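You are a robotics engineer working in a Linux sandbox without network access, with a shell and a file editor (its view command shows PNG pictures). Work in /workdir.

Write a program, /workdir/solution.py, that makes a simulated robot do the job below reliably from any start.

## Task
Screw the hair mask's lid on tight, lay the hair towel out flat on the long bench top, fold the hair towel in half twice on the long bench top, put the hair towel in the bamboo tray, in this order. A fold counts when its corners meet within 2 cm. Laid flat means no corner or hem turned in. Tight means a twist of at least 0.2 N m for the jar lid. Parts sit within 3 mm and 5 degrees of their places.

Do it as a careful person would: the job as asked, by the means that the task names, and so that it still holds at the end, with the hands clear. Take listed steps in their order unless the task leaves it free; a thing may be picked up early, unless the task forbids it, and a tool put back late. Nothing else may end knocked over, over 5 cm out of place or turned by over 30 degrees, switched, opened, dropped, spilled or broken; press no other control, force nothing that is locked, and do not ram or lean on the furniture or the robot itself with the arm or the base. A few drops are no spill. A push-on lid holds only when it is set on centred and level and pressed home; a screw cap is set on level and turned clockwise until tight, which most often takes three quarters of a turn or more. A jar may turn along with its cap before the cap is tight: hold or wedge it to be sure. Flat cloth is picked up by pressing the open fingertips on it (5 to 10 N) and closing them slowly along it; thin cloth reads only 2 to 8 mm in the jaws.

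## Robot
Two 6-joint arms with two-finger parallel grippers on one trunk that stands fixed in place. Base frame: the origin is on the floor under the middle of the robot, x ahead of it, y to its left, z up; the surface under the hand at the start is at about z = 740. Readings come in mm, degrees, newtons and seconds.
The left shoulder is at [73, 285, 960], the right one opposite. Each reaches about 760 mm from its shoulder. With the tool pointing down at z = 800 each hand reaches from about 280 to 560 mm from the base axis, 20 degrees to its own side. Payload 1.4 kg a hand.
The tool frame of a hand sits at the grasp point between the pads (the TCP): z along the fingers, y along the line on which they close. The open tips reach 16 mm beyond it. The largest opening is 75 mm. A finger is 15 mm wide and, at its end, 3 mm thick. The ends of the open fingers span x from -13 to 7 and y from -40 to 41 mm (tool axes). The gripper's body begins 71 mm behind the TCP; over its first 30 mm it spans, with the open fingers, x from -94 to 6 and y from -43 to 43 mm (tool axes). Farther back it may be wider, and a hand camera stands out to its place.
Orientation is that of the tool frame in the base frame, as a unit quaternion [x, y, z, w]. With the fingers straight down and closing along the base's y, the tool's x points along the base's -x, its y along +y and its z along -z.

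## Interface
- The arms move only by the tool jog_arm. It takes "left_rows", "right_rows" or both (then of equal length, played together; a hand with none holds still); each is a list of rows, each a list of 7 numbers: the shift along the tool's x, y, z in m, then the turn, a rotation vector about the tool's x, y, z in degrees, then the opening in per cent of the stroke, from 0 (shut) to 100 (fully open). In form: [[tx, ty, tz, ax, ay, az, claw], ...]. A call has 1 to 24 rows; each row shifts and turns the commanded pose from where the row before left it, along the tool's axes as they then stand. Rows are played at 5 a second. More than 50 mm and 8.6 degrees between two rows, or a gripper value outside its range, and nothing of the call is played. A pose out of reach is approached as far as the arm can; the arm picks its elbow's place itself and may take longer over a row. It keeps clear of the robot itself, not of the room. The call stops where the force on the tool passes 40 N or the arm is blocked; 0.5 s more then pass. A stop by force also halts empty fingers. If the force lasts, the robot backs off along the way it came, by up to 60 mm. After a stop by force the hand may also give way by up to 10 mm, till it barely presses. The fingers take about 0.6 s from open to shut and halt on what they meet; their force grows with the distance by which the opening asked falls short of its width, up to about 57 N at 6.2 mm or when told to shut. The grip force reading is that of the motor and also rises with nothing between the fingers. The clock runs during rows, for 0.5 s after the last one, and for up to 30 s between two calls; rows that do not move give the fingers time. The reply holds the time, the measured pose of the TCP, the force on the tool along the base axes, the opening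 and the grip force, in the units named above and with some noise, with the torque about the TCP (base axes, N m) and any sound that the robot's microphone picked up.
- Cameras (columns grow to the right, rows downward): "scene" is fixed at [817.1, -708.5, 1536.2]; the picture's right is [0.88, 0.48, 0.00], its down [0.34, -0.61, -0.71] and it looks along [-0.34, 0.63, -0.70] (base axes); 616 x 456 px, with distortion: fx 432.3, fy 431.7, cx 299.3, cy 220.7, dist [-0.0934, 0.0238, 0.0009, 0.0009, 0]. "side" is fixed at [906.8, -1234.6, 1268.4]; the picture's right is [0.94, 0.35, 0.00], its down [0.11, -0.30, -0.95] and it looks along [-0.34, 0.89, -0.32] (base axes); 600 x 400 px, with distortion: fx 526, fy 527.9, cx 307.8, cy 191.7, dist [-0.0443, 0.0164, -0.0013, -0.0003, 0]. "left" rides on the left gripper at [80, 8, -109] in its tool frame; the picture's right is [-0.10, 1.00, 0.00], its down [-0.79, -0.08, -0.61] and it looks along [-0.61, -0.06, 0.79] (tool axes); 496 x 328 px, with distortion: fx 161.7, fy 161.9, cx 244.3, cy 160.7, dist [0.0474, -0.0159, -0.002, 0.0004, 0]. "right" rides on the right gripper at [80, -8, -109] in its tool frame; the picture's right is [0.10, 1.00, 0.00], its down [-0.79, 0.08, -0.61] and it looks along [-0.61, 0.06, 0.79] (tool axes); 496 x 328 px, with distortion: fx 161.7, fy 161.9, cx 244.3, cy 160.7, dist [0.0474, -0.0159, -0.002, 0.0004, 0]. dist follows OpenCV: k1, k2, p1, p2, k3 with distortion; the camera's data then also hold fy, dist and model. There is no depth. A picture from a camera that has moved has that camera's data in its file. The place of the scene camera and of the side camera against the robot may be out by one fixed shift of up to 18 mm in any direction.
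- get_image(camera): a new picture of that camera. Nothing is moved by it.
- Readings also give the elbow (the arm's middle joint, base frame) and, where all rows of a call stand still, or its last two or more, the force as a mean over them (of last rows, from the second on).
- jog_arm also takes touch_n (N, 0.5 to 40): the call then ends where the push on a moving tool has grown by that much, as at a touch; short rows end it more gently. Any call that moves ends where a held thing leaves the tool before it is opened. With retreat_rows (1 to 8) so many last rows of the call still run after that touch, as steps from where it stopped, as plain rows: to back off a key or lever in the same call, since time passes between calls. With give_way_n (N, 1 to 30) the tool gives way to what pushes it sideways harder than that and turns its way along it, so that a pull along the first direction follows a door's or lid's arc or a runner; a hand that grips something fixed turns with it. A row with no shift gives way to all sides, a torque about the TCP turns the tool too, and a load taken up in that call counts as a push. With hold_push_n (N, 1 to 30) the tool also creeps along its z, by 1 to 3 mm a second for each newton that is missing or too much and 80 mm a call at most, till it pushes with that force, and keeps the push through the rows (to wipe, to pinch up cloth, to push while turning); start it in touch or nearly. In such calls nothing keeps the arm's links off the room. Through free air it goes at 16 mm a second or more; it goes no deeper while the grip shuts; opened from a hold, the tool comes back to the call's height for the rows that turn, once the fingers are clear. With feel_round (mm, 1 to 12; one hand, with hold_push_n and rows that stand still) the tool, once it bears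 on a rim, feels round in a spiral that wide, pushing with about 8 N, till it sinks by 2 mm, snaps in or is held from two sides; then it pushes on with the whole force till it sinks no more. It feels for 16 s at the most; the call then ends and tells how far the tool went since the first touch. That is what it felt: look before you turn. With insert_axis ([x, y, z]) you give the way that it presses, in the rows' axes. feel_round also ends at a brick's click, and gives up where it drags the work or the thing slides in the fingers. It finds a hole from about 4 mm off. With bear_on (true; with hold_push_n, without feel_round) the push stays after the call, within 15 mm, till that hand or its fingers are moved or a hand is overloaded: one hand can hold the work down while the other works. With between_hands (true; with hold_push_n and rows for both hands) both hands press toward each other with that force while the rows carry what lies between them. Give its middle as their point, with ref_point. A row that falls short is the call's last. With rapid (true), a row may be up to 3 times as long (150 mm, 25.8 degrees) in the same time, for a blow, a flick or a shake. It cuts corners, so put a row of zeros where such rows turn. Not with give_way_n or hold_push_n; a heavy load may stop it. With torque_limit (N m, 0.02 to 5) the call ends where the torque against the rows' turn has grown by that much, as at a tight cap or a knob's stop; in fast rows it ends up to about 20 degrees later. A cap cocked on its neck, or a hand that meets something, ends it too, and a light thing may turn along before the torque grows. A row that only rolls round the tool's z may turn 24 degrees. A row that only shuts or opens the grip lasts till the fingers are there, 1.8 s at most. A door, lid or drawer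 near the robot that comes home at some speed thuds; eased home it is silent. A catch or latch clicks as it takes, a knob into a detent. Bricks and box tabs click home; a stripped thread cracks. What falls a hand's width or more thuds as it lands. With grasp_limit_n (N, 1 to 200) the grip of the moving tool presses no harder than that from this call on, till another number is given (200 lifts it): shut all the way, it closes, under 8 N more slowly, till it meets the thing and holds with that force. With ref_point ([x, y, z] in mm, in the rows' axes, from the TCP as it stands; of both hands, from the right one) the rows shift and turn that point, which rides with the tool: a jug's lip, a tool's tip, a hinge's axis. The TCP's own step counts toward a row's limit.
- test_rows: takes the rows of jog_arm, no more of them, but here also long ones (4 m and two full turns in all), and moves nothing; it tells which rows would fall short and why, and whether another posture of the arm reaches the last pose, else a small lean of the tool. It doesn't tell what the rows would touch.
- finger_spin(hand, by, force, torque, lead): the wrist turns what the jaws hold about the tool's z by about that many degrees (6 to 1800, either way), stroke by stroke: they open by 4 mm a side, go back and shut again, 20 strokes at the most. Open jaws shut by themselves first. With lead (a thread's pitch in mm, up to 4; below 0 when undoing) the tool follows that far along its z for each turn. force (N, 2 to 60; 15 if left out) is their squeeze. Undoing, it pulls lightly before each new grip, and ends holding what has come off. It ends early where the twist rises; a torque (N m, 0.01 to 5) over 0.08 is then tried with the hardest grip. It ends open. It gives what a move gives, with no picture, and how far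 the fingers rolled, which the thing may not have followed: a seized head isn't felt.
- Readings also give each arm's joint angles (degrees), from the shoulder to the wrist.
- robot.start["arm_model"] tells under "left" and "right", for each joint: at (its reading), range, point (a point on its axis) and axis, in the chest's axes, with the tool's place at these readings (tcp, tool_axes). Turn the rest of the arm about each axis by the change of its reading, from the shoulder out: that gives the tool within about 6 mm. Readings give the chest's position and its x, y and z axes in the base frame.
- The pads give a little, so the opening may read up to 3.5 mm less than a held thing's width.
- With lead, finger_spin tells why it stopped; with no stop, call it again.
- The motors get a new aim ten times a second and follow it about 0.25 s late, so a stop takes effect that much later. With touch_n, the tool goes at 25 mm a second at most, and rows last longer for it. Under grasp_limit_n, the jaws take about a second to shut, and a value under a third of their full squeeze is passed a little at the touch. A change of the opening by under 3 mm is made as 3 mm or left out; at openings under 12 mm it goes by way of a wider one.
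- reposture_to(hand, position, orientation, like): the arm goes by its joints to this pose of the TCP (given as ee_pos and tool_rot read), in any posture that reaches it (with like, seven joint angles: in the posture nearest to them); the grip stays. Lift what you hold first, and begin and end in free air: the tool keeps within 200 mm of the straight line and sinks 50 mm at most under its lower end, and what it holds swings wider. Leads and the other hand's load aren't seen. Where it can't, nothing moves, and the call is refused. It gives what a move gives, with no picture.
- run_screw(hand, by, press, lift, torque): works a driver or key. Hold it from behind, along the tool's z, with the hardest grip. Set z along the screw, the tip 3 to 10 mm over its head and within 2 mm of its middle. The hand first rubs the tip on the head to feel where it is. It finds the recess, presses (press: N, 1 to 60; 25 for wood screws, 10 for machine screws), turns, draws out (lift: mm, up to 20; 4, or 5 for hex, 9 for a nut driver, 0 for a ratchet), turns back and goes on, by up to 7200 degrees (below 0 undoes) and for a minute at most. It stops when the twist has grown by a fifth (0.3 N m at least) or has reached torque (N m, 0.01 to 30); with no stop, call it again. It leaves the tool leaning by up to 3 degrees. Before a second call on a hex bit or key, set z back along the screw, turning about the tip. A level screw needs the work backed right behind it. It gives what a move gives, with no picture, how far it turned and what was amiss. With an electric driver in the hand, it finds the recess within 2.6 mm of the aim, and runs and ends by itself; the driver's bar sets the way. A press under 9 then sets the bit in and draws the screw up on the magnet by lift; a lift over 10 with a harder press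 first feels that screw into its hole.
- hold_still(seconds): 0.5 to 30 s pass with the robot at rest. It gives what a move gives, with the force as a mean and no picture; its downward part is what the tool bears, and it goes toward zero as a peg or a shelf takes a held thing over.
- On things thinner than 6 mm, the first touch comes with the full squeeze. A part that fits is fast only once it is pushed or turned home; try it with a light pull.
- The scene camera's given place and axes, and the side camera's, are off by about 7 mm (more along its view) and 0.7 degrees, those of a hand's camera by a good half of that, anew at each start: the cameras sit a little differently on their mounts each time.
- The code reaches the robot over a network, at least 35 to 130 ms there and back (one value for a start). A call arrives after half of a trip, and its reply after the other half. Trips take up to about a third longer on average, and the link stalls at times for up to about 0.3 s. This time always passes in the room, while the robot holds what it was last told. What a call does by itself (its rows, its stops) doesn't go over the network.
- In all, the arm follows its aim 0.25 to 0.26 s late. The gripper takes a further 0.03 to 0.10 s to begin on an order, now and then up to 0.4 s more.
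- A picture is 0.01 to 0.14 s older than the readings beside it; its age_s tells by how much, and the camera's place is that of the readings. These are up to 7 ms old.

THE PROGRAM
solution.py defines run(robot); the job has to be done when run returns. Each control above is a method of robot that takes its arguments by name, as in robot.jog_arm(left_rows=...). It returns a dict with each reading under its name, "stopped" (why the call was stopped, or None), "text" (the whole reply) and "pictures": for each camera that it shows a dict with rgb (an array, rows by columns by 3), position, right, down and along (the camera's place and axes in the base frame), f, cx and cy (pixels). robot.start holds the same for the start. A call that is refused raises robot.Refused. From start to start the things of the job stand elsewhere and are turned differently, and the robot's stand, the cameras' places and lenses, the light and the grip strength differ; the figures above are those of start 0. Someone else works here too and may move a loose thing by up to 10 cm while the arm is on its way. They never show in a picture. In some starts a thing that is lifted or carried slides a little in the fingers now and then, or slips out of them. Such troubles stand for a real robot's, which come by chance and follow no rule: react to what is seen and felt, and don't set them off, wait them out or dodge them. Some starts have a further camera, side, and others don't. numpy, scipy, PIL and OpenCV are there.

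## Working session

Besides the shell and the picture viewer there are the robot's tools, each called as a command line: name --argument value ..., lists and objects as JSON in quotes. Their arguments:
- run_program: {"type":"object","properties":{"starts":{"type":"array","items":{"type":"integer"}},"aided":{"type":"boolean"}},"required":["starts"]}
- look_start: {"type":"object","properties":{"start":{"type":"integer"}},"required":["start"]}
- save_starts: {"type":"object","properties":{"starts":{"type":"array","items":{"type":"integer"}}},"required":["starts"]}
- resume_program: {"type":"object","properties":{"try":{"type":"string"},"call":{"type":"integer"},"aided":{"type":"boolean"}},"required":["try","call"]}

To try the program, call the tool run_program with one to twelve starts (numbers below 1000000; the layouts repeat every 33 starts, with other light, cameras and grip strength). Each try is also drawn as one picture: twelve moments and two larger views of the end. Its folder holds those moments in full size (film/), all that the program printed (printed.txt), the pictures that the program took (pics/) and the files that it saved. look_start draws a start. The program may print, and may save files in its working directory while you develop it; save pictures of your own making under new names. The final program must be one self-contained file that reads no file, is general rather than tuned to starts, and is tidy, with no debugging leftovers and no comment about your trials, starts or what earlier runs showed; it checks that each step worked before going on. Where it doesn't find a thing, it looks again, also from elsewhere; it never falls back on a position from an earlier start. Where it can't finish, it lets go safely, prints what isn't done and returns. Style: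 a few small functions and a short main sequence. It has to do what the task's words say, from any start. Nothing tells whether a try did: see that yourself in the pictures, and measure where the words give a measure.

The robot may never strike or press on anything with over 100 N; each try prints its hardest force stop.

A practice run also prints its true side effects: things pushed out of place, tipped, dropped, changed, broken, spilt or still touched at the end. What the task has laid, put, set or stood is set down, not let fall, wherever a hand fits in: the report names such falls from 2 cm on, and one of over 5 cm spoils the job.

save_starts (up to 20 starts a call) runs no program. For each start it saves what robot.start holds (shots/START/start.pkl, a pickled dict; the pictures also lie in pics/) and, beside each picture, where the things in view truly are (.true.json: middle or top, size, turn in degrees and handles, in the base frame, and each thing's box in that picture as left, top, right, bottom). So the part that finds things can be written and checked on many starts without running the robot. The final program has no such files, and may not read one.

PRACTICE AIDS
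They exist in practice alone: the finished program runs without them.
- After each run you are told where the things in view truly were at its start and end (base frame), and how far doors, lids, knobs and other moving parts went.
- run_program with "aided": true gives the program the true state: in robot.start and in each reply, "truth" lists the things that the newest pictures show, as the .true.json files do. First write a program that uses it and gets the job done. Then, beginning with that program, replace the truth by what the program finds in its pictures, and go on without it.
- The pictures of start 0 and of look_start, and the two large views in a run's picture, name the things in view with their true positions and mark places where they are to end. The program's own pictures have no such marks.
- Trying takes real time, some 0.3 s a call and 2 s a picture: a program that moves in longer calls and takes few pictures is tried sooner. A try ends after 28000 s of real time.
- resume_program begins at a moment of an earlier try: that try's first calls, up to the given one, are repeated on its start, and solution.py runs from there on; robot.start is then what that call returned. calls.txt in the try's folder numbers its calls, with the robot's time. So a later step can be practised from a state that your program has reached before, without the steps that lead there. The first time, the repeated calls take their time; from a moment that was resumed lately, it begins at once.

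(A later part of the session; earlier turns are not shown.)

View /tmp/s.png

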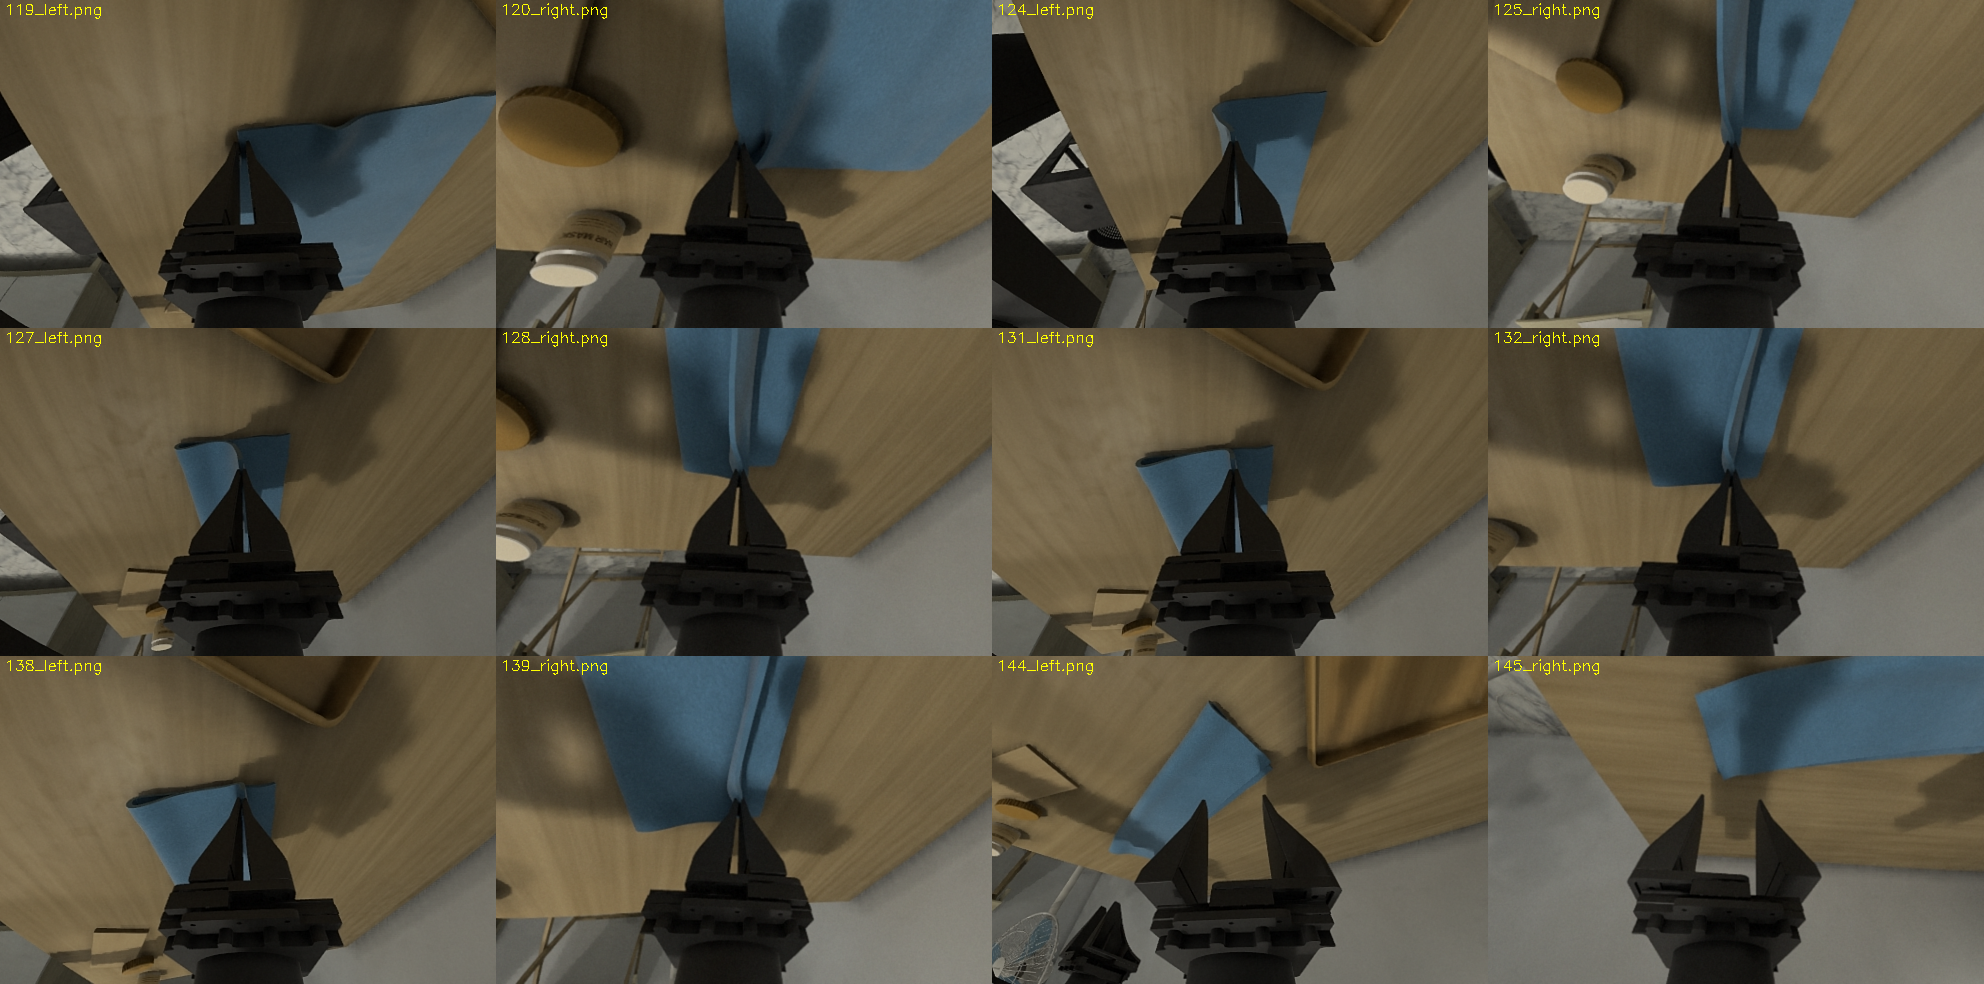

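```bash
cd /workdir/dev; wc -l src/*.py; cat build.py; cat src/f_fold.py
```

```text
  345 src/a_core.py
  344 src/b_sight.py
  130 src/c_room.py
  303 src/d_jar.py
  391 src/e_towel.py
  314 src/f_fold.py
   61 src/g_main.py
 1888 total
"""src pieces -> one file without the development calls"""
import glob,re,ast,sys,builtins
text=''.join(open(f).read() for f in sorted(glob.glob('/workdir/dev/src/*.py')))
keep=[l for l in text.split('\n') if not re.match(r'\s*((if|for) [^:]*: )?(log|REL|LJ|TW|LOC|PAIRS|PIC)\(',l)]
text='\n'.join(keep); tree=ast.parse(text)
stored={n.id for n in ast.walk(tree) if isinstance(n,ast.Name) and isinstance(n.ctx,ast.Store)}|{n.name for n in ast.walk(tree) if isinstance(n,(ast.FunctionDef,ast.ClassDef,ast.ExceptHandler))}|{a.arg for a in ast.walk(tree) if isinstance(a,ast.arg)}|{(a.asname or a.name) for a in ast.walk(tree) if isinstance(a,ast.alias)}
used={n.id for n in ast.walk(tree) if isinstance(n,ast.Name) and isinstance(n.ctx,ast.Load)}|{n.attr for n in ast.walk(tree) if isinstance(n,ast.Attribute)}
names={n.id for n in ast.walk(tree) if isinstance(n,ast.Name) and isinstance(n.ctx,ast.Load)}
print('undefined',names-stored-set(dir(builtins)),'unused',stored-used-{None,'_','run','__init__'})
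print('lines',len(keep),'long',[i+1 for i,l in enumerate(keep) if len(l)>120])
open(sys.argv[1] if len(sys.argv)>1 else '/workdir/solution.py','w').write(text)


# ----------------------------------------------------------------- the folds

STAGGER = 9.0
HEM_DEPTH, HEM_LEAN, HEM_FLAP = 33.0, 10, 32.0
FLAP = 49.0
LEAN = 15
GRIP_DEPTH = 52.0
STRIP_WIDTH = 131.0
PACKET_DEPTH, PACKET_OUT = 72.0, 75.0
PACKET = np.array([156.0, 244.0])


def leaned(arm, point, tool, toward, least=0):
    """The pose with the fingers swung toward this side by the least angle that the arm reaches."""
    for lean in range(least, least + 76, 2):
        swung = rotation(lean * np.cross(toward, UP)) @ tool
        if arm.reaches(point, swung):
            return point, swung
    raise Trouble('the %s hand cannot reach %s' % (arm.name, point.round()))


def towel_end(room, arm, box, side):
    """The near edge, the far edge and the hem at one end of the box, in its axes, as the hand sees them."""
    folded = box.size[0] < 0.75 * WIDTH
    patch = Patch(room, [room.look(arm.name)], box.point([0, side * box.size[1] / 2]), 220, 8 if folded else 4)
    across, along = ((patch.points - box.centre) @ box.axes * [1, side]).T
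    if len(along) < 300:
        raise Trouble('the towel is not where it was laid')
    near, far = np.percentile(across[along > np.percentile(along, 99.5) - 40], [0.3, 99.7])
    lines = np.linspace(far - 50 if folded else near, far, 11)[1:-1]
    hem = np.median([along[abs(across - line) < 3].max(initial=0) for line in lines])
    if folded:
        far = across[abs(along - hem + 15) < 10].max(initial=far - 20)
    return near, far, side * hem


def strip_place(room, box):
    """Where the towel is to lie after its first fold: near, and with room for a hand at either end."""
    def cost(strip):
        total = norm(strip.centre - box.point([-55, 0])) + 2 * abs(strip.yaw - box.yaw) + 6 * room.crowding(strip)
        for arm in room.body.arms:
            end = strip.point([-WIDTH / 4, arm.sign * LENGTH / 2])
            total += 4 * max(345 - end[0], 0) + 3 * max(norm(flat(end - arm.base)) - 440, 0)
        return total

    return min((Shape(box.point([x, y]), box.yaw + turned, (WIDTH / 2, LENGTH))
                for x in range(-105, 41, 10) for y in range(-60, 61, 10) for turned in range(-15, 16, 5)), key=cost)


def take_corners(room, box):
    """Grip both ends of the near hem: one finger pins the cloth while the other sweeps the hem up."""
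    def place(arm, near, hem):
        point = box.point([near + HEM_DEPTH - JAWS / 2, hem - 18 * arm.sign])
        yaw = min(box.yaw - 90, box.yaw + 90, key=lambda yaw: abs(wrap(yaw - bearing(point - arm.base))))
        return point, yaw, JAWS / 2 * box.axes[:, 0], HEM_LEAN

    body = room.body
    for _ in range(4):
        body.move({arm: over(arm, place(arm, -WIDTH / 2, arm.sign * LENGTH / 2), 50) for arm in body.arms},
                  opening=JAWS)
        ends = {arm: towel_end(room, arm, box, arm.sign) for arm in body.arms}
        log('  first',*[np.round(e) for e in ends.values()]); LOC(box,'before')
        if any(far - near < WIDTH - 16 for near, far, _ in ends.values()):
            raise Trouble('a hem of the towel is turned in')
        places = {arm: place(arm, near, hem) for arm, (near, _, hem) in ends.items()}
        if pinch(body, places, JAWS):
            return
        release(body, {arm: -places[arm][2] for arm in body.arms}, JAWS)
    raise Trouble('the corners of the towel could not be pinched')


def check_strip(room, strip):
    """Look at both ends of the strip. Returns where it lies, if it is no wider than a neat fold."""
    body, corners = room.body, []
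    body.move({arm: view(arm, strip.point([0, arm.sign * (LENGTH / 2 - 30)]), 150) for arm in body.arms})
    for arm in body.arms:
        near, far, hem = towel_end(room, arm, strip, arm.sign)
        log('  strip end',arm.name,'%.0f %.0f hem %.0f width %.0f'%(near,far,hem,far-near))
        if not -12 < far - near - STRIP_WIDTH < 11 + room.slack:
            LOC(strip,'the first fold'); PAIRS(strip)
            raise Trouble('the corners do not meet after the first fold')
        corners.append(strip.point([far - WIDTH / 4, hem]))
    LOC(strip,'the first fold'); PAIRS(strip)
    return Shape(np.mean(corners, 0), bearing(corners[0] - corners[1]) - 90, strip.size)


def check_packet(room, picture, expected, when):
    """The rectangle of the towel folded twice, if its layers lie on one another."""
    box, dent = outline(room, [picture], expected)
    log('CHECK',when,box.size,'dent %.0f'%dent,'at',(box.centre-expected.centre)@expected.axes,'%.1f'%(box.yaw-expected.yaw)); LOC(expected,when); PAIRS(box)
    if dent > 35 or any(box.size > PACKET + room.slack) or any(box.size < PACKET - 40):
        raise Trouble('the corners do not meet ' + when)
    return box


def fold_lengthwise(room, box, side):
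    """Draw the towel nearer by its near hem and carry that hem over onto the far one. Returns the strip.

    The second fold makes the upper layer stick out at the end that is carried. So this layer is laid a little
    toward the other end, which is on this side, and both ends come to share the excess.
    """
    body, strip = room.body, strip_place(room, box)
    take_corners(room, box)
    LOC(box,'pinched'); PIC(body.left); PIC(body.right)
    half = (body.left.tip - body.right.tip) @ box.axes[:, 1] / 2 + 3
    tools = {arm: turn(2, strip.yaw - box.yaw) @ arm.goal()[1] for arm in body.arms}
    marks, middle = {arm: WIDTH / 4 - HEM_FLAP for arm in body.arms}, 0

    def routes(*stops):
        return {arm: [leaned(arm, at(strip.point([marks[arm] + x, middle + half * arm.sign]), height), tools[arm],
                             strip.axes[:, 0]) for x, height in stops] for arm in body.arms}

    body.move({arm: arm.shifted(25 * UP) for arm in body.arms}, speed=100)
    carry(body, routes((-90, 95), (-90, 160), (-60, 110)))
    for stops in [(-35, 70)], [(-12, 38)], [(0, 22)]:
        ends = {arm: towel_end(room, arm, strip, arm.sign) for arm in body.arms}
        log('  dest',*[np.round(e) for e in ends.values()]); LOC(strip,'up')
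        marks = {arm: far - HEM_FLAP - side * arm.sign for arm, (_, far, _) in ends.items()}
        if stops[0][0]:
            middle = np.mean([hem for _, _, hem in ends.values()]) + side * STAGGER
        carry(body, routes(*stops), 80)
    body.settle(body.arms)
    LOC(strip,'over')
    PIC(body.left); PIC(body.right)
    body.set_grip({arm: 50 for arm in body.arms}, 4); LOC(strip,'opened')
    body.move(routes((4, 40), (20, 70)), speed=80); LOC(strip,'combed')
    return check_strip(room, Shape(strip.point([np.mean(list(marks.values())) + HEM_FLAP - WIDTH / 4, middle]),
                                   strip.yaw, strip.size))


def tipped(box, tilt, lean):
    """The tool with its jaws along the box, and its top leaning toward the box's left end."""
    return rotation(-lean * box.axes[:, 0]) @ leaning(box.yaw, tilt)


def tipped_pose(arm, point, box, least, lean):
    """The tipped hand at this point, with the least tilt or as much more as the reach needs."""
    for tilt in range(least, 61):
        if arm.reaches(point, tipped(box, tilt, lean)):
            return point, tipped(box, tilt, lean)
    raise Trouble('the %s hand cannot reach %s' % (arm.name, point.round()))


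def sweep(arm, box, side, end, least, depth, thickness, most):
    """Poses and openings for jaws that close with one finger pinning the layers and the other on the bench.

    For a deep grip the pinning finger stays raised till the other one has slid up to the hems.
    """
    outward, slide = side * box.axes[:, 1], depth - 56
    raised = thickness + 1.25 * slide
    stages = [(75, raised, slide, 45), (75, raised, slide, 24), (75, raised, slide, 0), (75, raised, 0, 0)]
    stages += [(gap, thickness, 0, 0) for gap in (69, 50, 32, 18, thickness + 4)]
    for tilt in range(least, 46):
        poses = []
        for gap, inner, back, height in stages:
            tool = tipped(box, tilt, side * min(np.degrees(np.arcsin((inner + 1.5) / gap)), most))
            pinning = at(end + (back - depth) * outward, inner + height + 8 * np.sin(np.radians(tilt)))
            poses.append((pinning + side * gap / 2 * tool[:, 1], tool))
        if all(arm.reaches(*pose) for pose in poses):
            return poses, (75, 69, 50, 32, 18, thickness + 8), tilt
    raise Trouble('the %s hand cannot reach the towel' % arm.name)


def straddle(room, arm, box, side, least, depth, thickness, most, out=None):
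    """Grip all the layers at one end of the box: one finger pins them while the other sweeps their hems up.

    The grip is near the corners, or so far out from the crease. Returns the hand's tilt and its distance from
    the far edge.
    """
    body, outward = room.body, side * box.axes[:, 1]
    end = box.point([out - WIDTH / 4 if out else box.size[0] / 2 - GRIP_DEPTH, side * box.size[1] / 2])
    arm.grip = 75
    for _ in range(4):
        tilt = sweep(arm, box, side, end, least, depth, thickness, most)[2]
        body.move({arm: arm.pose(at(end - 10 * outward - 35 * box.axes[:, 0], 75), tilt, yaw=box.yaw)})
        near, far, hem = towel_end(room, arm, box, side)
        last, end = end, box.point([near + out if out else far - GRIP_DEPTH, hem])
        log('  end',arm.name,'%.0f %.0f hem %.0f'%(near,far,hem))
        if norm(end - last) < 25:
            break
    poses, openings, tilt = sweep(arm, box, side, end, least, depth, thickness, most)
    body.move({arm: poses[:2]}, speed=120)
    body.settle([arm], 2.0)
    body.move({arm: poses[2]}, speed=25)
    LOC(box,'down')
    for pose, opening in zip(poses[3:], openings):
        body.move({arm: pose}, push=6, opening=opening, rows=4)
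    body.set_grip({arm: 0}, 3, 5)
    LOC(box,'straddled')
    return tilt, far - (arm.tip - box.centre) @ box.axes[:, 0]


def fold_plan(room, strip, side):
    """The hand for the second fold, its tilt, and how far it first drags the strip to get the other end in reach."""
    def place(along, height):
        return at(strip.point([WIDTH / 4 - GRIP_DEPTH, side * along]), height)

    carrier, plans = room.nearest(room.tray.centre), []
    for arm, drag in itertools.product(room.body.arms, range(0, 161, 20)):
        stops = (-185, 5, -LEAN), (-185 - drag, 45, 0), (200 - drag, 22, LEAN)
        tilt = next((tilt for tilt in range(41) if all(
            arm.reaches(place(along, height), tipped(strip, tilt, side * lean)) for along, height, lean in stops)), np.inf)
        plans.append((tilt + least_tilt(carrier, place(190 - drag, 0), strip.yaw) + drag / 20, arm, tilt, drag))
    cost, *plan = min(plans, key=lambda plan: plan[0])
    if cost == np.inf:
        raise Trouble('no hand reaches both ends of the towel')
    return plan


def fold_across(room, strip, side):
    """Carry one end of the strip over onto the end on this side. Returns the packet."""
    body, along = room.body, side * strip.axes[:, 1]
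    arm, tilt, drag = fold_plan(room, strip, side)
    body.move({body.other(arm): parked(body.other(arm))})
    tilt, inside = straddle(room, arm, strip, -side, tilt, 56, 5, LEAN)
    log('  plan',arm.name,'tilt',tilt,'drag',drag,'inside %.0f'%inside)
    strip = Shape(strip.centre - drag * along, strip.yaw, strip.size)

    def route(goal, *stops):
        return {arm: [tipped_pose(arm, at(goal - short * along, height), strip, tilt, side * lean)
                      for short, height, lean in stops]}

    goal = arm.goal()[0] + (330 - drag) * along
    carry(body, route(goal, (338 - drag, 25, -LEAN), (342, 45, -10), (295, 95, 0), (178, 145, 0), (130, 130, 10)))
    for stops in [(65, 92, LEAN)], [(18, 47, LEAN), (0, 25, LEAN)]:
        near, far, hem = towel_end(room, arm, strip, side)
        log('  dest %.0f %.0f hem %.0f'%(near,far,hem)); LOC(strip,'up')
        goal = strip.point([far - inside - 1, hem - side * FLAP])
        carry(body, route(goal, *stops), 90)
    body.settle([arm])
    LOC(strip,'over')
    body.set_grip({arm: 54}, 4)
    body.move(route(goal, (-12, 35, LEAN), (-30, 55, LEAN), (-40, 85, LEAN)), speed=80)
    expected = Shape(strip.point([far - WIDTH / 4, hem - side * LENGTH / 4]), strip.yaw, (WIDTH / 2, LENGTH / 2))
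    body.move({arm: view(arm, expected.centre, 200)})
    return check_packet(room, room.look(arm.name), expected, 'after the second fold')


# ---------------------------------------------------------------- the packet

# The hand's way (along the packet from its middle, height) as it lays the hanging packet down and lets go.
LAYING = (-124, 228), (-124, 180), (-72, 153), (-3, 92), (37, 36), (52, 20), (65, 20), (79, 20), (79, 110)


def lift_packet(room, arm, packet, side):
    """Grip all four layers at the open end and lift till the packet hangs.

    Returns the tool's axes as they would be with the open end toward x.
    """
    outward = side * packet.axes[:, 1]
    straddle(room, arm, packet, side, 0, PACKET_DEPTH, 10, 30, PACKET_OUT)
    start, tool = arm.goal()
    carry(room.body, {arm: [leaned(arm, at(start - back * outward, height), tool, unit(flat(start - arm.base)))
                            for back, height in ((2, 30), (16, 120), (36, 228))]})
    LOC(packet,'up')
    return turn(2, -bearing(outward)) @ tool


def laying_way(arm, tool, place, side, toward):
    """The poses that lay the hanging packet on the place, and how far the hand must swing to reach them."""
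    outward, poses = side * place.axes[:, 1], []
    for along, height in LAYING:
        point, held = at(place.point([PACKET_OUT - WIDTH / 4, side * along]), height), turn(2, bearing(outward)) @ tool
        roll = wrap(yaw_of(held) - bearing(point - arm.base))
        try:
            poses.append(leaned(arm, point, turn(2, np.clip(roll, -105, 105) - roll) @ held, toward))
        except Trouble:
            return None, np.inf
    return poses, max(norm(rotation_vector(pose[1] @ held.T)) for pose in poses[1:-1])


def tray_way(room, arm, tool, side):
    """The way to lay the packet in the tray, with its open end away from the arm."""
    tray, choices = room.tray, []
    axis = bearing(tray.centre - arm.base) + wrap(tray.yaw - bearing(tray.centre - arm.base), 180)
    for turned, shift in itertools.product(range(-12, 13, 4), range(-20, 21, 10)):
        place = Shape(tray.centre + shift * heading(axis), axis + turned - 90 * side, (WIDTH / 2, LENGTH / 2))
        poses, swing = laying_way(arm, tool, place, side, heading(axis + turned))
        cramped = max(240 - norm(flat(place.point([0, -124 * side]) - arm.base)), 0)
        choices.append((abs(turned) + abs(shift) / 3 + cramped + swing / 2, place, poses))
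    cost, place, poses = min(choices, key=lambda choice: choice[0])
    if cost == np.inf:
        raise Trouble('the tray is out of reach')
    return poses, place


def lay_packet(room, arm, poses, place):
    """Draw the hanging packet down, let go and take a picture of it."""
    body = room.body
    carry(body, {arm: poses[:-3]}, 100)
    body.settle([arm])
    LOC(place,'over')
    body.move({arm: poses[-3]}, 60, opening=40, rows=8)
    body.move({arm: poses[-2]}, 60, opening=70, rows=3)
    body.move({arm: [poses[-1], view(arm, place.centre, 200)]}, speed=120)
    return room.look(arm.name)


def put_in_tray(room, packet, side):
    """Lift the packet by its open end and lay it in the tray."""
    body, arm = room.body, room.nearest(room.tray.centre)
    body.move({body.other(arm): parked(body.other(arm))})
    body.move({arm: view(arm, room.tray.centre, 220)})
    room.follow_tray(room.look(arm.name))
    tool = lift_packet(room, arm, packet, side)
    carry(body, {arm: tray_way(room, arm, tool, side)[0][0]})
    room.follow_tray(room.look(arm.name))
    poses, place = tray_way(room, arm, tool, side)
    picture = lay_packet(room, arm, poses, place)
    room.follow_tray(picture)
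    if room.tray.outside(check_packet(room, picture, place, 'in the tray').outline(8)[0]).max() > 0:
        raise Trouble('the towel hangs over the rim of the tray')
```

```bash
cd /workdir/dev; cat src/g_main.py; cat src/a_core.py
```

```text
# ------------------------------------------------------------------- the job

def tidy_towel(room, again):
    """Lay the towel flat, fold it twice and put it in the tray."""
    room.find_towel()
    room.site, room.slack = find_site(room), 2 * again
    sheet = lay_flat(room, folded=again > 0)
    log('FLAT',G['S'].n)
    side = np.sign((room.tray.centre - sheet.centre) @ sheet.axes[:, 1])
    strip = fold_lengthwise(room, sheet, side)
    log('FOLD1',G['S'].n)
    packet = fold_across(room, strip, side)
    log('FOLD2',G['S'].n)
    put_in_tray(room, packet, side)
    log('TRAY',G['S'].n)


def withdraw(room):
    """Set down whatever the hands hold, let go and take the hands away."""
    body = room.body
    for arm in body.arms:
        arm.rest()
    for arm in sorted(body.arms, key=lambda arm: bool(arm.load or has_cloth(arm))):
        if arm.load and holds(arm, arm.load[0]):
            set_down(room, arm, room.free_spot(arm, arm.tip, arm.load[0]))
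        elif room.site and has_cloth(arm) and not has_cloth(body.other(arm)):
            spot = room.site.point([-60, 170 * arm.sign])
            body.move({arm: [arm.shifted(60 * UP), arm.pose(at(spot, 250), 10), arm.pose(at(spot, 30), 10)]})
        elif has_cloth(arm):
            body.move({arm: arm.pose(at(arm.tip, 30), 10) for arm in body.arms}, speed=100)
        arm.load = None
        body.set_grip({arm: 75}, 3)
        body.move({arm: [arm.shifted(70 * UP), parked(arm)]})


def attempt(room, step, tries):
    """Do a step. After any trouble let go, and begin the step anew."""
    for again in range(tries):
        try:
            return step(room, again)
        except (Trouble, room.robot.Refused) as trouble:
            log('TROUBLE',G['S'].n,trouble); TW('   ')
            withdraw(room)
            if again == tries - 1:
                raise


def run(robot):
    room = Room(robot)
    undone = ['the lid is not screwed on tight', 'the towel is not laid flat, folded twice and put in the tray']
    try:
        room.survey()
        attempt(room, close_jar, 8)
        undone.pop(0)
        attempt(room, stow_jar, 4)
        attempt(room, tidy_towel, 6)
        room.body.move({arm: parked(arm) for arm in room.body.arms})
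    except (Trouble, robot.Refused) as trouble:
        print('Stopped, as %s: %s.' % (trouble, '; '.join(undone)))
"""Screw the hair mask's lid on, lay the towel flat, fold it twice and put it in the tray.

Lengths are in mm and angles in degrees, in the robot's base frame.
"""
import itertools
import re

import cv2
import numpy as np
from scipy.ndimage import map_coordinates
from scipy.optimize import least_squares
from scipy.spatial.transform import Rotation

BENCH_Z = 740.0
UP = np.array([0.0, 0.0, 1.0])


class Trouble(Exception):
    """A step cannot be carried out."""


# ------------------------------------------------------------------ geometry

def turn(axis, degrees):
    """Rotation matrix about the x (0), y (1) or z (2) axis."""
    c, s = np.cos(np.radians(degrees)), np.sin(np.radians(degrees))
    i, j = (axis + 1) % 3, (axis + 2) % 3
    m = np.eye(3)
    m[i, i], m[i, j], m[j, i], m[j, j] = c, -s, s, c
    return m


def rotation(vector):
    return Rotation.from_rotvec(vector, degrees=True).as_matrix()


def rotation_vector(matrix):
    return Rotation.from_matrix(matrix).as_rotvec(degrees=True)


def norm(v):
    return np.linalg.norm(v, axis=-1)


def unit(v):
    return v / np.maximum(norm(v), 1e-9)[..., None]


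def bearing(v):
    return np.degrees(np.arctan2(v[1], v[0]))


def heading(degrees):
    return turn(2, degrees)[:, 0]


def wrap(degrees, period=360):
    return (degrees + period / 2) % period - period / 2


def at(point, height):
    """The point at this height over the bench."""
    return np.array([point[0], point[1], BENCH_Z + height])


def flat(v):
    return np.array([v[0], v[1], 0.0])


# ---------------------------------------------------------------- kinematics

DOWN = np.diag([-1.0, 1.0, -1.0])
SHOULDER, UPPER_ARM, FOREARM, WRIST, ELBOW_BEND = 20.0, 264.0, 252.3, 73.9, 13.76
TOOL = np.array([44.0, 0.0, 166.4])
TIP = np.array([-3.0, 0.0, 16.0])
LOW = np.array([-140, -85, 24, -86, -84, -115])
HIGH = np.array([140, 112, 168, 86, 84, 115])
STIFFNESS = np.array([80, 80, 80, 10, 10, 10])
FRICTION = np.array([0.2, 0.55, 0.35, 0.25, 0.1, 0.33])


def wrist_turn(pitch, side, roll):
    return turn(1, -pitch) @ turn(0, side) @ turn(2, roll) @ DOWN


def chain(base, q):
    """Places and axes of the six joints, then the fingertips' place and the tool's axes."""
    plane = turn(2, q[0])
    shoulder = base + plane[:, 0] * SHOULDER
    elbow = shoulder + plane @ turn(1, q[1])[:, 2] * UPPER_ARM
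    wrist = elbow + plane @ turn(1, q[1] + q[2] - ELBOW_BEND)[:, 2] * FOREARM
    link = plane @ turn(1, q[1] + q[2] + q[3] - 180)
    centre = wrist - link[:, 2] * WRIST
    tool = link @ wrist_turn(0, q[4], q[5])
    places = np.array([base, shoulder, elbow, wrist, centre, centre])
    axes = np.array([UP, plane[:, 1], plane[:, 1], plane[:, 1], link[:, 0], -tool[:, 2]])
    return places, axes, centre + tool @ (TOOL + TIP), tool


def inverse(base, tip, tool):
    """Joint angles that put the fingertips there; beyond the reach the elbow is straight."""
    centre = tip - tool @ (TOOL + TIP) - base
    swing = bearing(centre)
    local = turn(2, -swing) @ tool
    side = np.degrees(np.arcsin(np.clip(local[1, 2], -1, 1)))
    pitch = np.degrees(np.arctan2(local[0, 2], -local[2, 2]))
    roll = bearing(wrist_turn(pitch, side, 0).T @ local @ [1, 0, 0] * [1, -1, 0])
    out = norm(centre[:2]) - SHOULDER - WRIST * np.sin(np.radians(pitch))
    up = centre[2] + WRIST * np.cos(np.radians(pitch))
    cosine = (out ** 2 + up ** 2 - UPPER_ARM ** 2 - FOREARM ** 2) / (2 * UPPER_ARM * FOREARM)
    bend = np.arccos(np.clip(cosine, -1, 1))
    lean = np.degrees(np.arctan2(out, up)
                      - np.arctan2(FOREARM * np.sin(bend), UPPER_ARM + FOREARM * np.cos(bend)))
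    elbow = np.degrees(bend) + ELBOW_BEND
    return np.array([swing, lean, elbow, 180 - pitch - lean - elbow, side, roll])


def leaning(yaw, tilt):
    """The tool pointing down and toward yaw, with both fingertips at one height."""
    return turn(2, yaw) @ turn(1, -tilt) @ DOWN


def yaw_of(tool):
    return bearing(tool[:, 1]) - 90


def tilt_of(tool):
    return np.degrees(np.arccos(np.clip(-tool[2, 2], -1, 1)))


class Arm:
    """One arm. Its poses are those of the point between the fingertips, as they truly are."""

    def __init__(self, name):
        self.name = name
        self.sign = 1 if name == 'left' else -1
        self.base = np.array([60.0, 300.0 * self.sign, 960.0])
        self.offset = np.zeros(6)
        self.grip = 75.0
        self.load = None

    def read(self, reply):
        tool = Rotation.from_quat(reply[self.name + '_tool_rot']).as_matrix()
        self.read_pose = np.array(reply[self.name + '_ee_pos']), tool
        self.q = inverse(self.base, self.read_pose[0] + tool @ TIP, tool) + self.offset
        self.tip, self.tool = chain(self.base, self.q)[2:]
        self.gap = reply[self.name + '_finger_gap']
        self.force = np.array(reply[self.name + '_contact_force'])
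        self.torque = np.array(reply[self.name + '_wrist_torque'])

    def rest(self):
        """Take the measured pose as the commanded one."""
        self.sent, self.aim, self.trim = self.read_pose, self.q, np.zeros(6)

    def goal(self):
        return chain(self.base, self.aim)[2:]

    def leeway(self, q):
        """Degrees to the nearest joint limit."""
        return min((q - self.offset - LOW).min(), (HIGH - q + self.offset).min())

    def reaches(self, tip, tool, margin=2.0):
        return self.leeway(inverse(self.base, tip, tool)) > margin

    def pose(self, tip, pitch=0, roll=0, yaw=None, lift=0, side=0):
        """The pose with the pitch nearest to the one asked that is in reach, also when lifted."""
        for tilt in sorted(range(-20, 130), key=lambda other: abs(other - pitch)):
            tool = self.posed(tip, tilt, side, roll) if yaw is None else leaning(yaw, tilt)
            if self.reaches(tip, tool) and (not lift or self.reaches(tip + lift * UP, tool)):
                return tip, tool
        raise Trouble('the %s hand cannot reach %s' % (self.name, tip.round()))

    def shifted(self, shift):
        """The aim moved by this much, with the wrist as it is where the reach allows."""
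        return self.pose(self.goal()[0] + shift, round(180 - self.aim[1:4].sum()), self.aim[5], side=self.aim[4])

    def posed(self, tip, pitch, side=0.0, roll=0.0):
        """The tool's axes for wrist angles given against the arm's own plane."""
        wrist = wrist_turn(pitch, side, roll)
        way = (tip - self.base)[:2]
        skew = np.clip((wrist @ (TOOL + TIP))[1] / norm(way), -1, 1)
        return turn(2, bearing(way) - np.degrees(np.arcsin(skew))) @ wrist

    def line(self, start, end, shares):
        """Joint angles along the straight line between two postures."""
        tips = [chain(self.base, q)[2] for q in (start, end)]
        wrists = [np.array([180 - q[1:4].sum(), q[4], q[5]]) for q in (start, end)]
        path = []
        for share in shares:
            tip = tips[0] + share * (tips[1] - tips[0])
            wrist = wrists[0] + share * (wrists[1] - wrists[0])
            for extra in range(0, 60, 2):
                q = inverse(self.base, tip, self.posed(tip, *(wrist + [extra, 0, 0])))
                if self.leeway(q) > min(0, self.leeway(start), self.leeway(end)) - 0.5:
                    break
            else:
                q = start + share * (end - start)
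            path.append(q)
        return path

    def pushing(self, q, force):
        """How far the soft joints must be told beyond q to push with this force."""
        places, axes, tip, _ = chain(self.base, q)
        torques = np.cross(axes, (tip - places) / 1000) @ force
        return np.degrees(torques / STIFFNESS)

    def row(self, q, grip):
        """The row that takes the commanded pose to these joint angles."""
        tip, tool = chain(self.base, np.clip(q - self.offset, LOW - 2, HIGH + 2))[2:]
        place, (last_place, last_tool) = tip - tool @ TIP, self.sent
        shift, spin = last_tool.T @ (place - last_place), rotation_vector(last_tool.T @ tool)
        shift, spin = shift / max(1, norm(shift) / 49.5), spin / max(1, norm(spin) / 8.5)
        self.sent = last_place + last_tool @ shift, last_tool @ rotation(spin)
        return [*map(float, shift / 1000), *map(float, spin), float(np.clip(grip / 0.75, 0, 100))]


# -------------------------------------------------------------------- motion

# After a move this fast (mm/s) the soft arms get two more rows to stop swaying.
BRISK = 120.0


class Body:
    """Both arms, moved together."""

    def __init__(self, robot):
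        self.robot = robot
        self.left, self.right = self.arms = Arm('left'), Arm('right')
        self.update(robot.start)
        for arm in self.arms:
            arm.rest()
            arm.grip = arm.gap if arm.gap > 15 else 0.0

    def other(self, arm):
        return self.left if arm is self.right else self.right

    def update(self, reply):
        self.reply = reply
        for arm in self.arms:
            arm.read(reply)

    def play(self, paths, **options):
        """Run lists of (joint angles, opening), one for each arm. True if nothing stopped it."""
        first = setbacks = 0
        while first < len(next(iter(paths.values()))):
            steps = {arm: [(arm.row(*step), arm.sent) for step in path[first:first + 24]]
                     for arm, path in paths.items()}
            self.update(self.robot.jog_arm(**options, **{
                arm.name + '_rows': [row for row, _ in steps[arm]] for arm in paths}))
            why = self.reply['stopped']
            short = dict(re.findall(r'(\w+) hand out of reach[^:]*: row (\d+)', self.reply['text']))
            if why and 'left the tool' not in why:
                for arm in paths:
                    arm.rest()
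                return False
            done = 24
            if why or short:
                # Thin cloth can read as lost while it is held, so the rest is played too.
                done = int(re.search(r'row (\d+)', why).group(1) if why else min(short.values(), key=int))
                setbacks += 1
                for arm in paths:
                    arm.sent = arm.read_pose if why or arm.name in short else steps[arm][done - 1][1]
            if setbacks > 8:
                for arm in paths:
                    arm.rest()
                raise Trouble('the arms cannot follow their way')
            first += max(1, done - bool(why))
        return True

    def allows(self, arm, tip, tool):
        """Whether the arm keeps clear of the robot itself in this pose."""
        tip, tool = chain(arm.base, inverse(arm.base, tip, tool) - arm.offset)[2:]
        place, axes = arm.sent
        row = [*axes.T @ (tip - tool @ TIP - place) / 1000, *rotation_vector(axes.T @ tool), 100]
        return 'would meet' not in self.robot.test_rows(**{arm.name + '_rows': [list(map(float, row))]})['text']

    def move(self, routes, speed=200.0, smooth=False, push=0.0, spin=37.5, opening=None, rows=1, **options):
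        """Take each arm along its route: a pose (tip, tool or None), or a list of poses."""
        legs = {}
        for arm, route in routes.items():
            stops = [arm.aim]
            for tip, tool in route if isinstance(route, list) else [route]:
                tool = chain(arm.base, stops[-1])[3] if tool is None else tool
                stops.append(inverse(arm.base, tip, tool))
                if arm.leeway(stops[-1]) < -3:
                    raise Trouble('the %s hand cannot reach %s' % (arm.name, tip.round()))
            legs[arm] = list(zip(stops, stops[1:]))
        lengths = np.max([[self.rows_needed(arm, *leg, speed, spin) for leg in legs[arm]]
                          for arm in legs], axis=0) + 1e-6
        count = max(rows, int(np.ceil(lengths.sum() * (1.5 if smooth else 1))))
        times = np.arange(1, count + 1) / count
        if smooth:
            times = times ** 2 * (3 - 2 * times)
        progress = np.interp(times * lengths.sum(), np.r_[0, lengths.cumsum()],
                             np.arange(len(lengths) + 1))
        paths = {}
        for arm in legs:
            paths[arm] = []
            grips = np.linspace(arm.grip, arm.grip if opening is None else opening, count + 1)[1:]
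            for along, arm.grip in zip(progress, grips):
                leg = min(int(along), len(lengths) - 1)
                q = arm.line(*legs[arm][leg], [along - leg])[0]
                moving = abs(q - arm.aim) > 0.03
                arm.trim = np.where(moving, FRICTION * np.sign(q - arm.aim), arm.trim)
                arm.aim = q
                paths[arm].append((q + arm.trim + arm.pushing(q, -push * UP), arm.grip))
            if speed >= BRISK and not options:
                paths[arm] += 2 * paths[arm][-1:]
        return self.play(paths, **options)

    @staticmethod
    def rows_needed(arm, start, end, speed, spin):
        poses = [chain(arm.base, q)[2:] for q in arm.line(start, end, np.linspace(0, 1, 5))]
        angle = 4 * max(norm(rotation_vector(a[1].T @ b[1])) for a, b in zip(poses, poses[1:]))
        return 5 * max(norm(poses[-1][0] - poses[0][0]) / speed, angle / spin)

    def settle(self, arms, within=1.5):
        """Creep on against the joints' friction till the readings agree with the aim."""
        for _ in range(4):
            late = [arm for arm in arms if norm(arm.goal()[0] - arm.tip) > within]
            if not late:
                return
            for arm in late:
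                miss = arm.aim - arm.q
                held = arm.trim + miss
                loose = FRICTION * np.sign(miss) * 0.8
                fresh = np.where(held * miss > loose * miss, held, loose)
                arm.trim = np.clip(np.where(abs(miss) > 0.08, fresh, arm.trim), -1.5, 1.5)
            self.play({arm: [(arm.aim + arm.trim, arm.grip)] for arm in late})

    def set_grip(self, openings, rows=1, push=0.0, **options):
        """Open or shut the fingers over so many rows, pushing down with this force."""
        paths = {}
        for arm, opening in openings.items():
            q = arm.aim + arm.trim + arm.pushing(arm.aim, -push * UP)
            paths[arm] = [(q, g) for g in np.linspace(arm.grip, opening, rows + 1)[1:]]
            arm.grip = opening
        return self.play(paths, **options)

    def press(self, arms, force):
        """Bear down with this force, without any other motion."""
        self.set_grip({arm: arm.grip for arm in arms}, 2, force)

    def wait(self, seconds):
        self.update(self.robot.hold_still(seconds=seconds))
```

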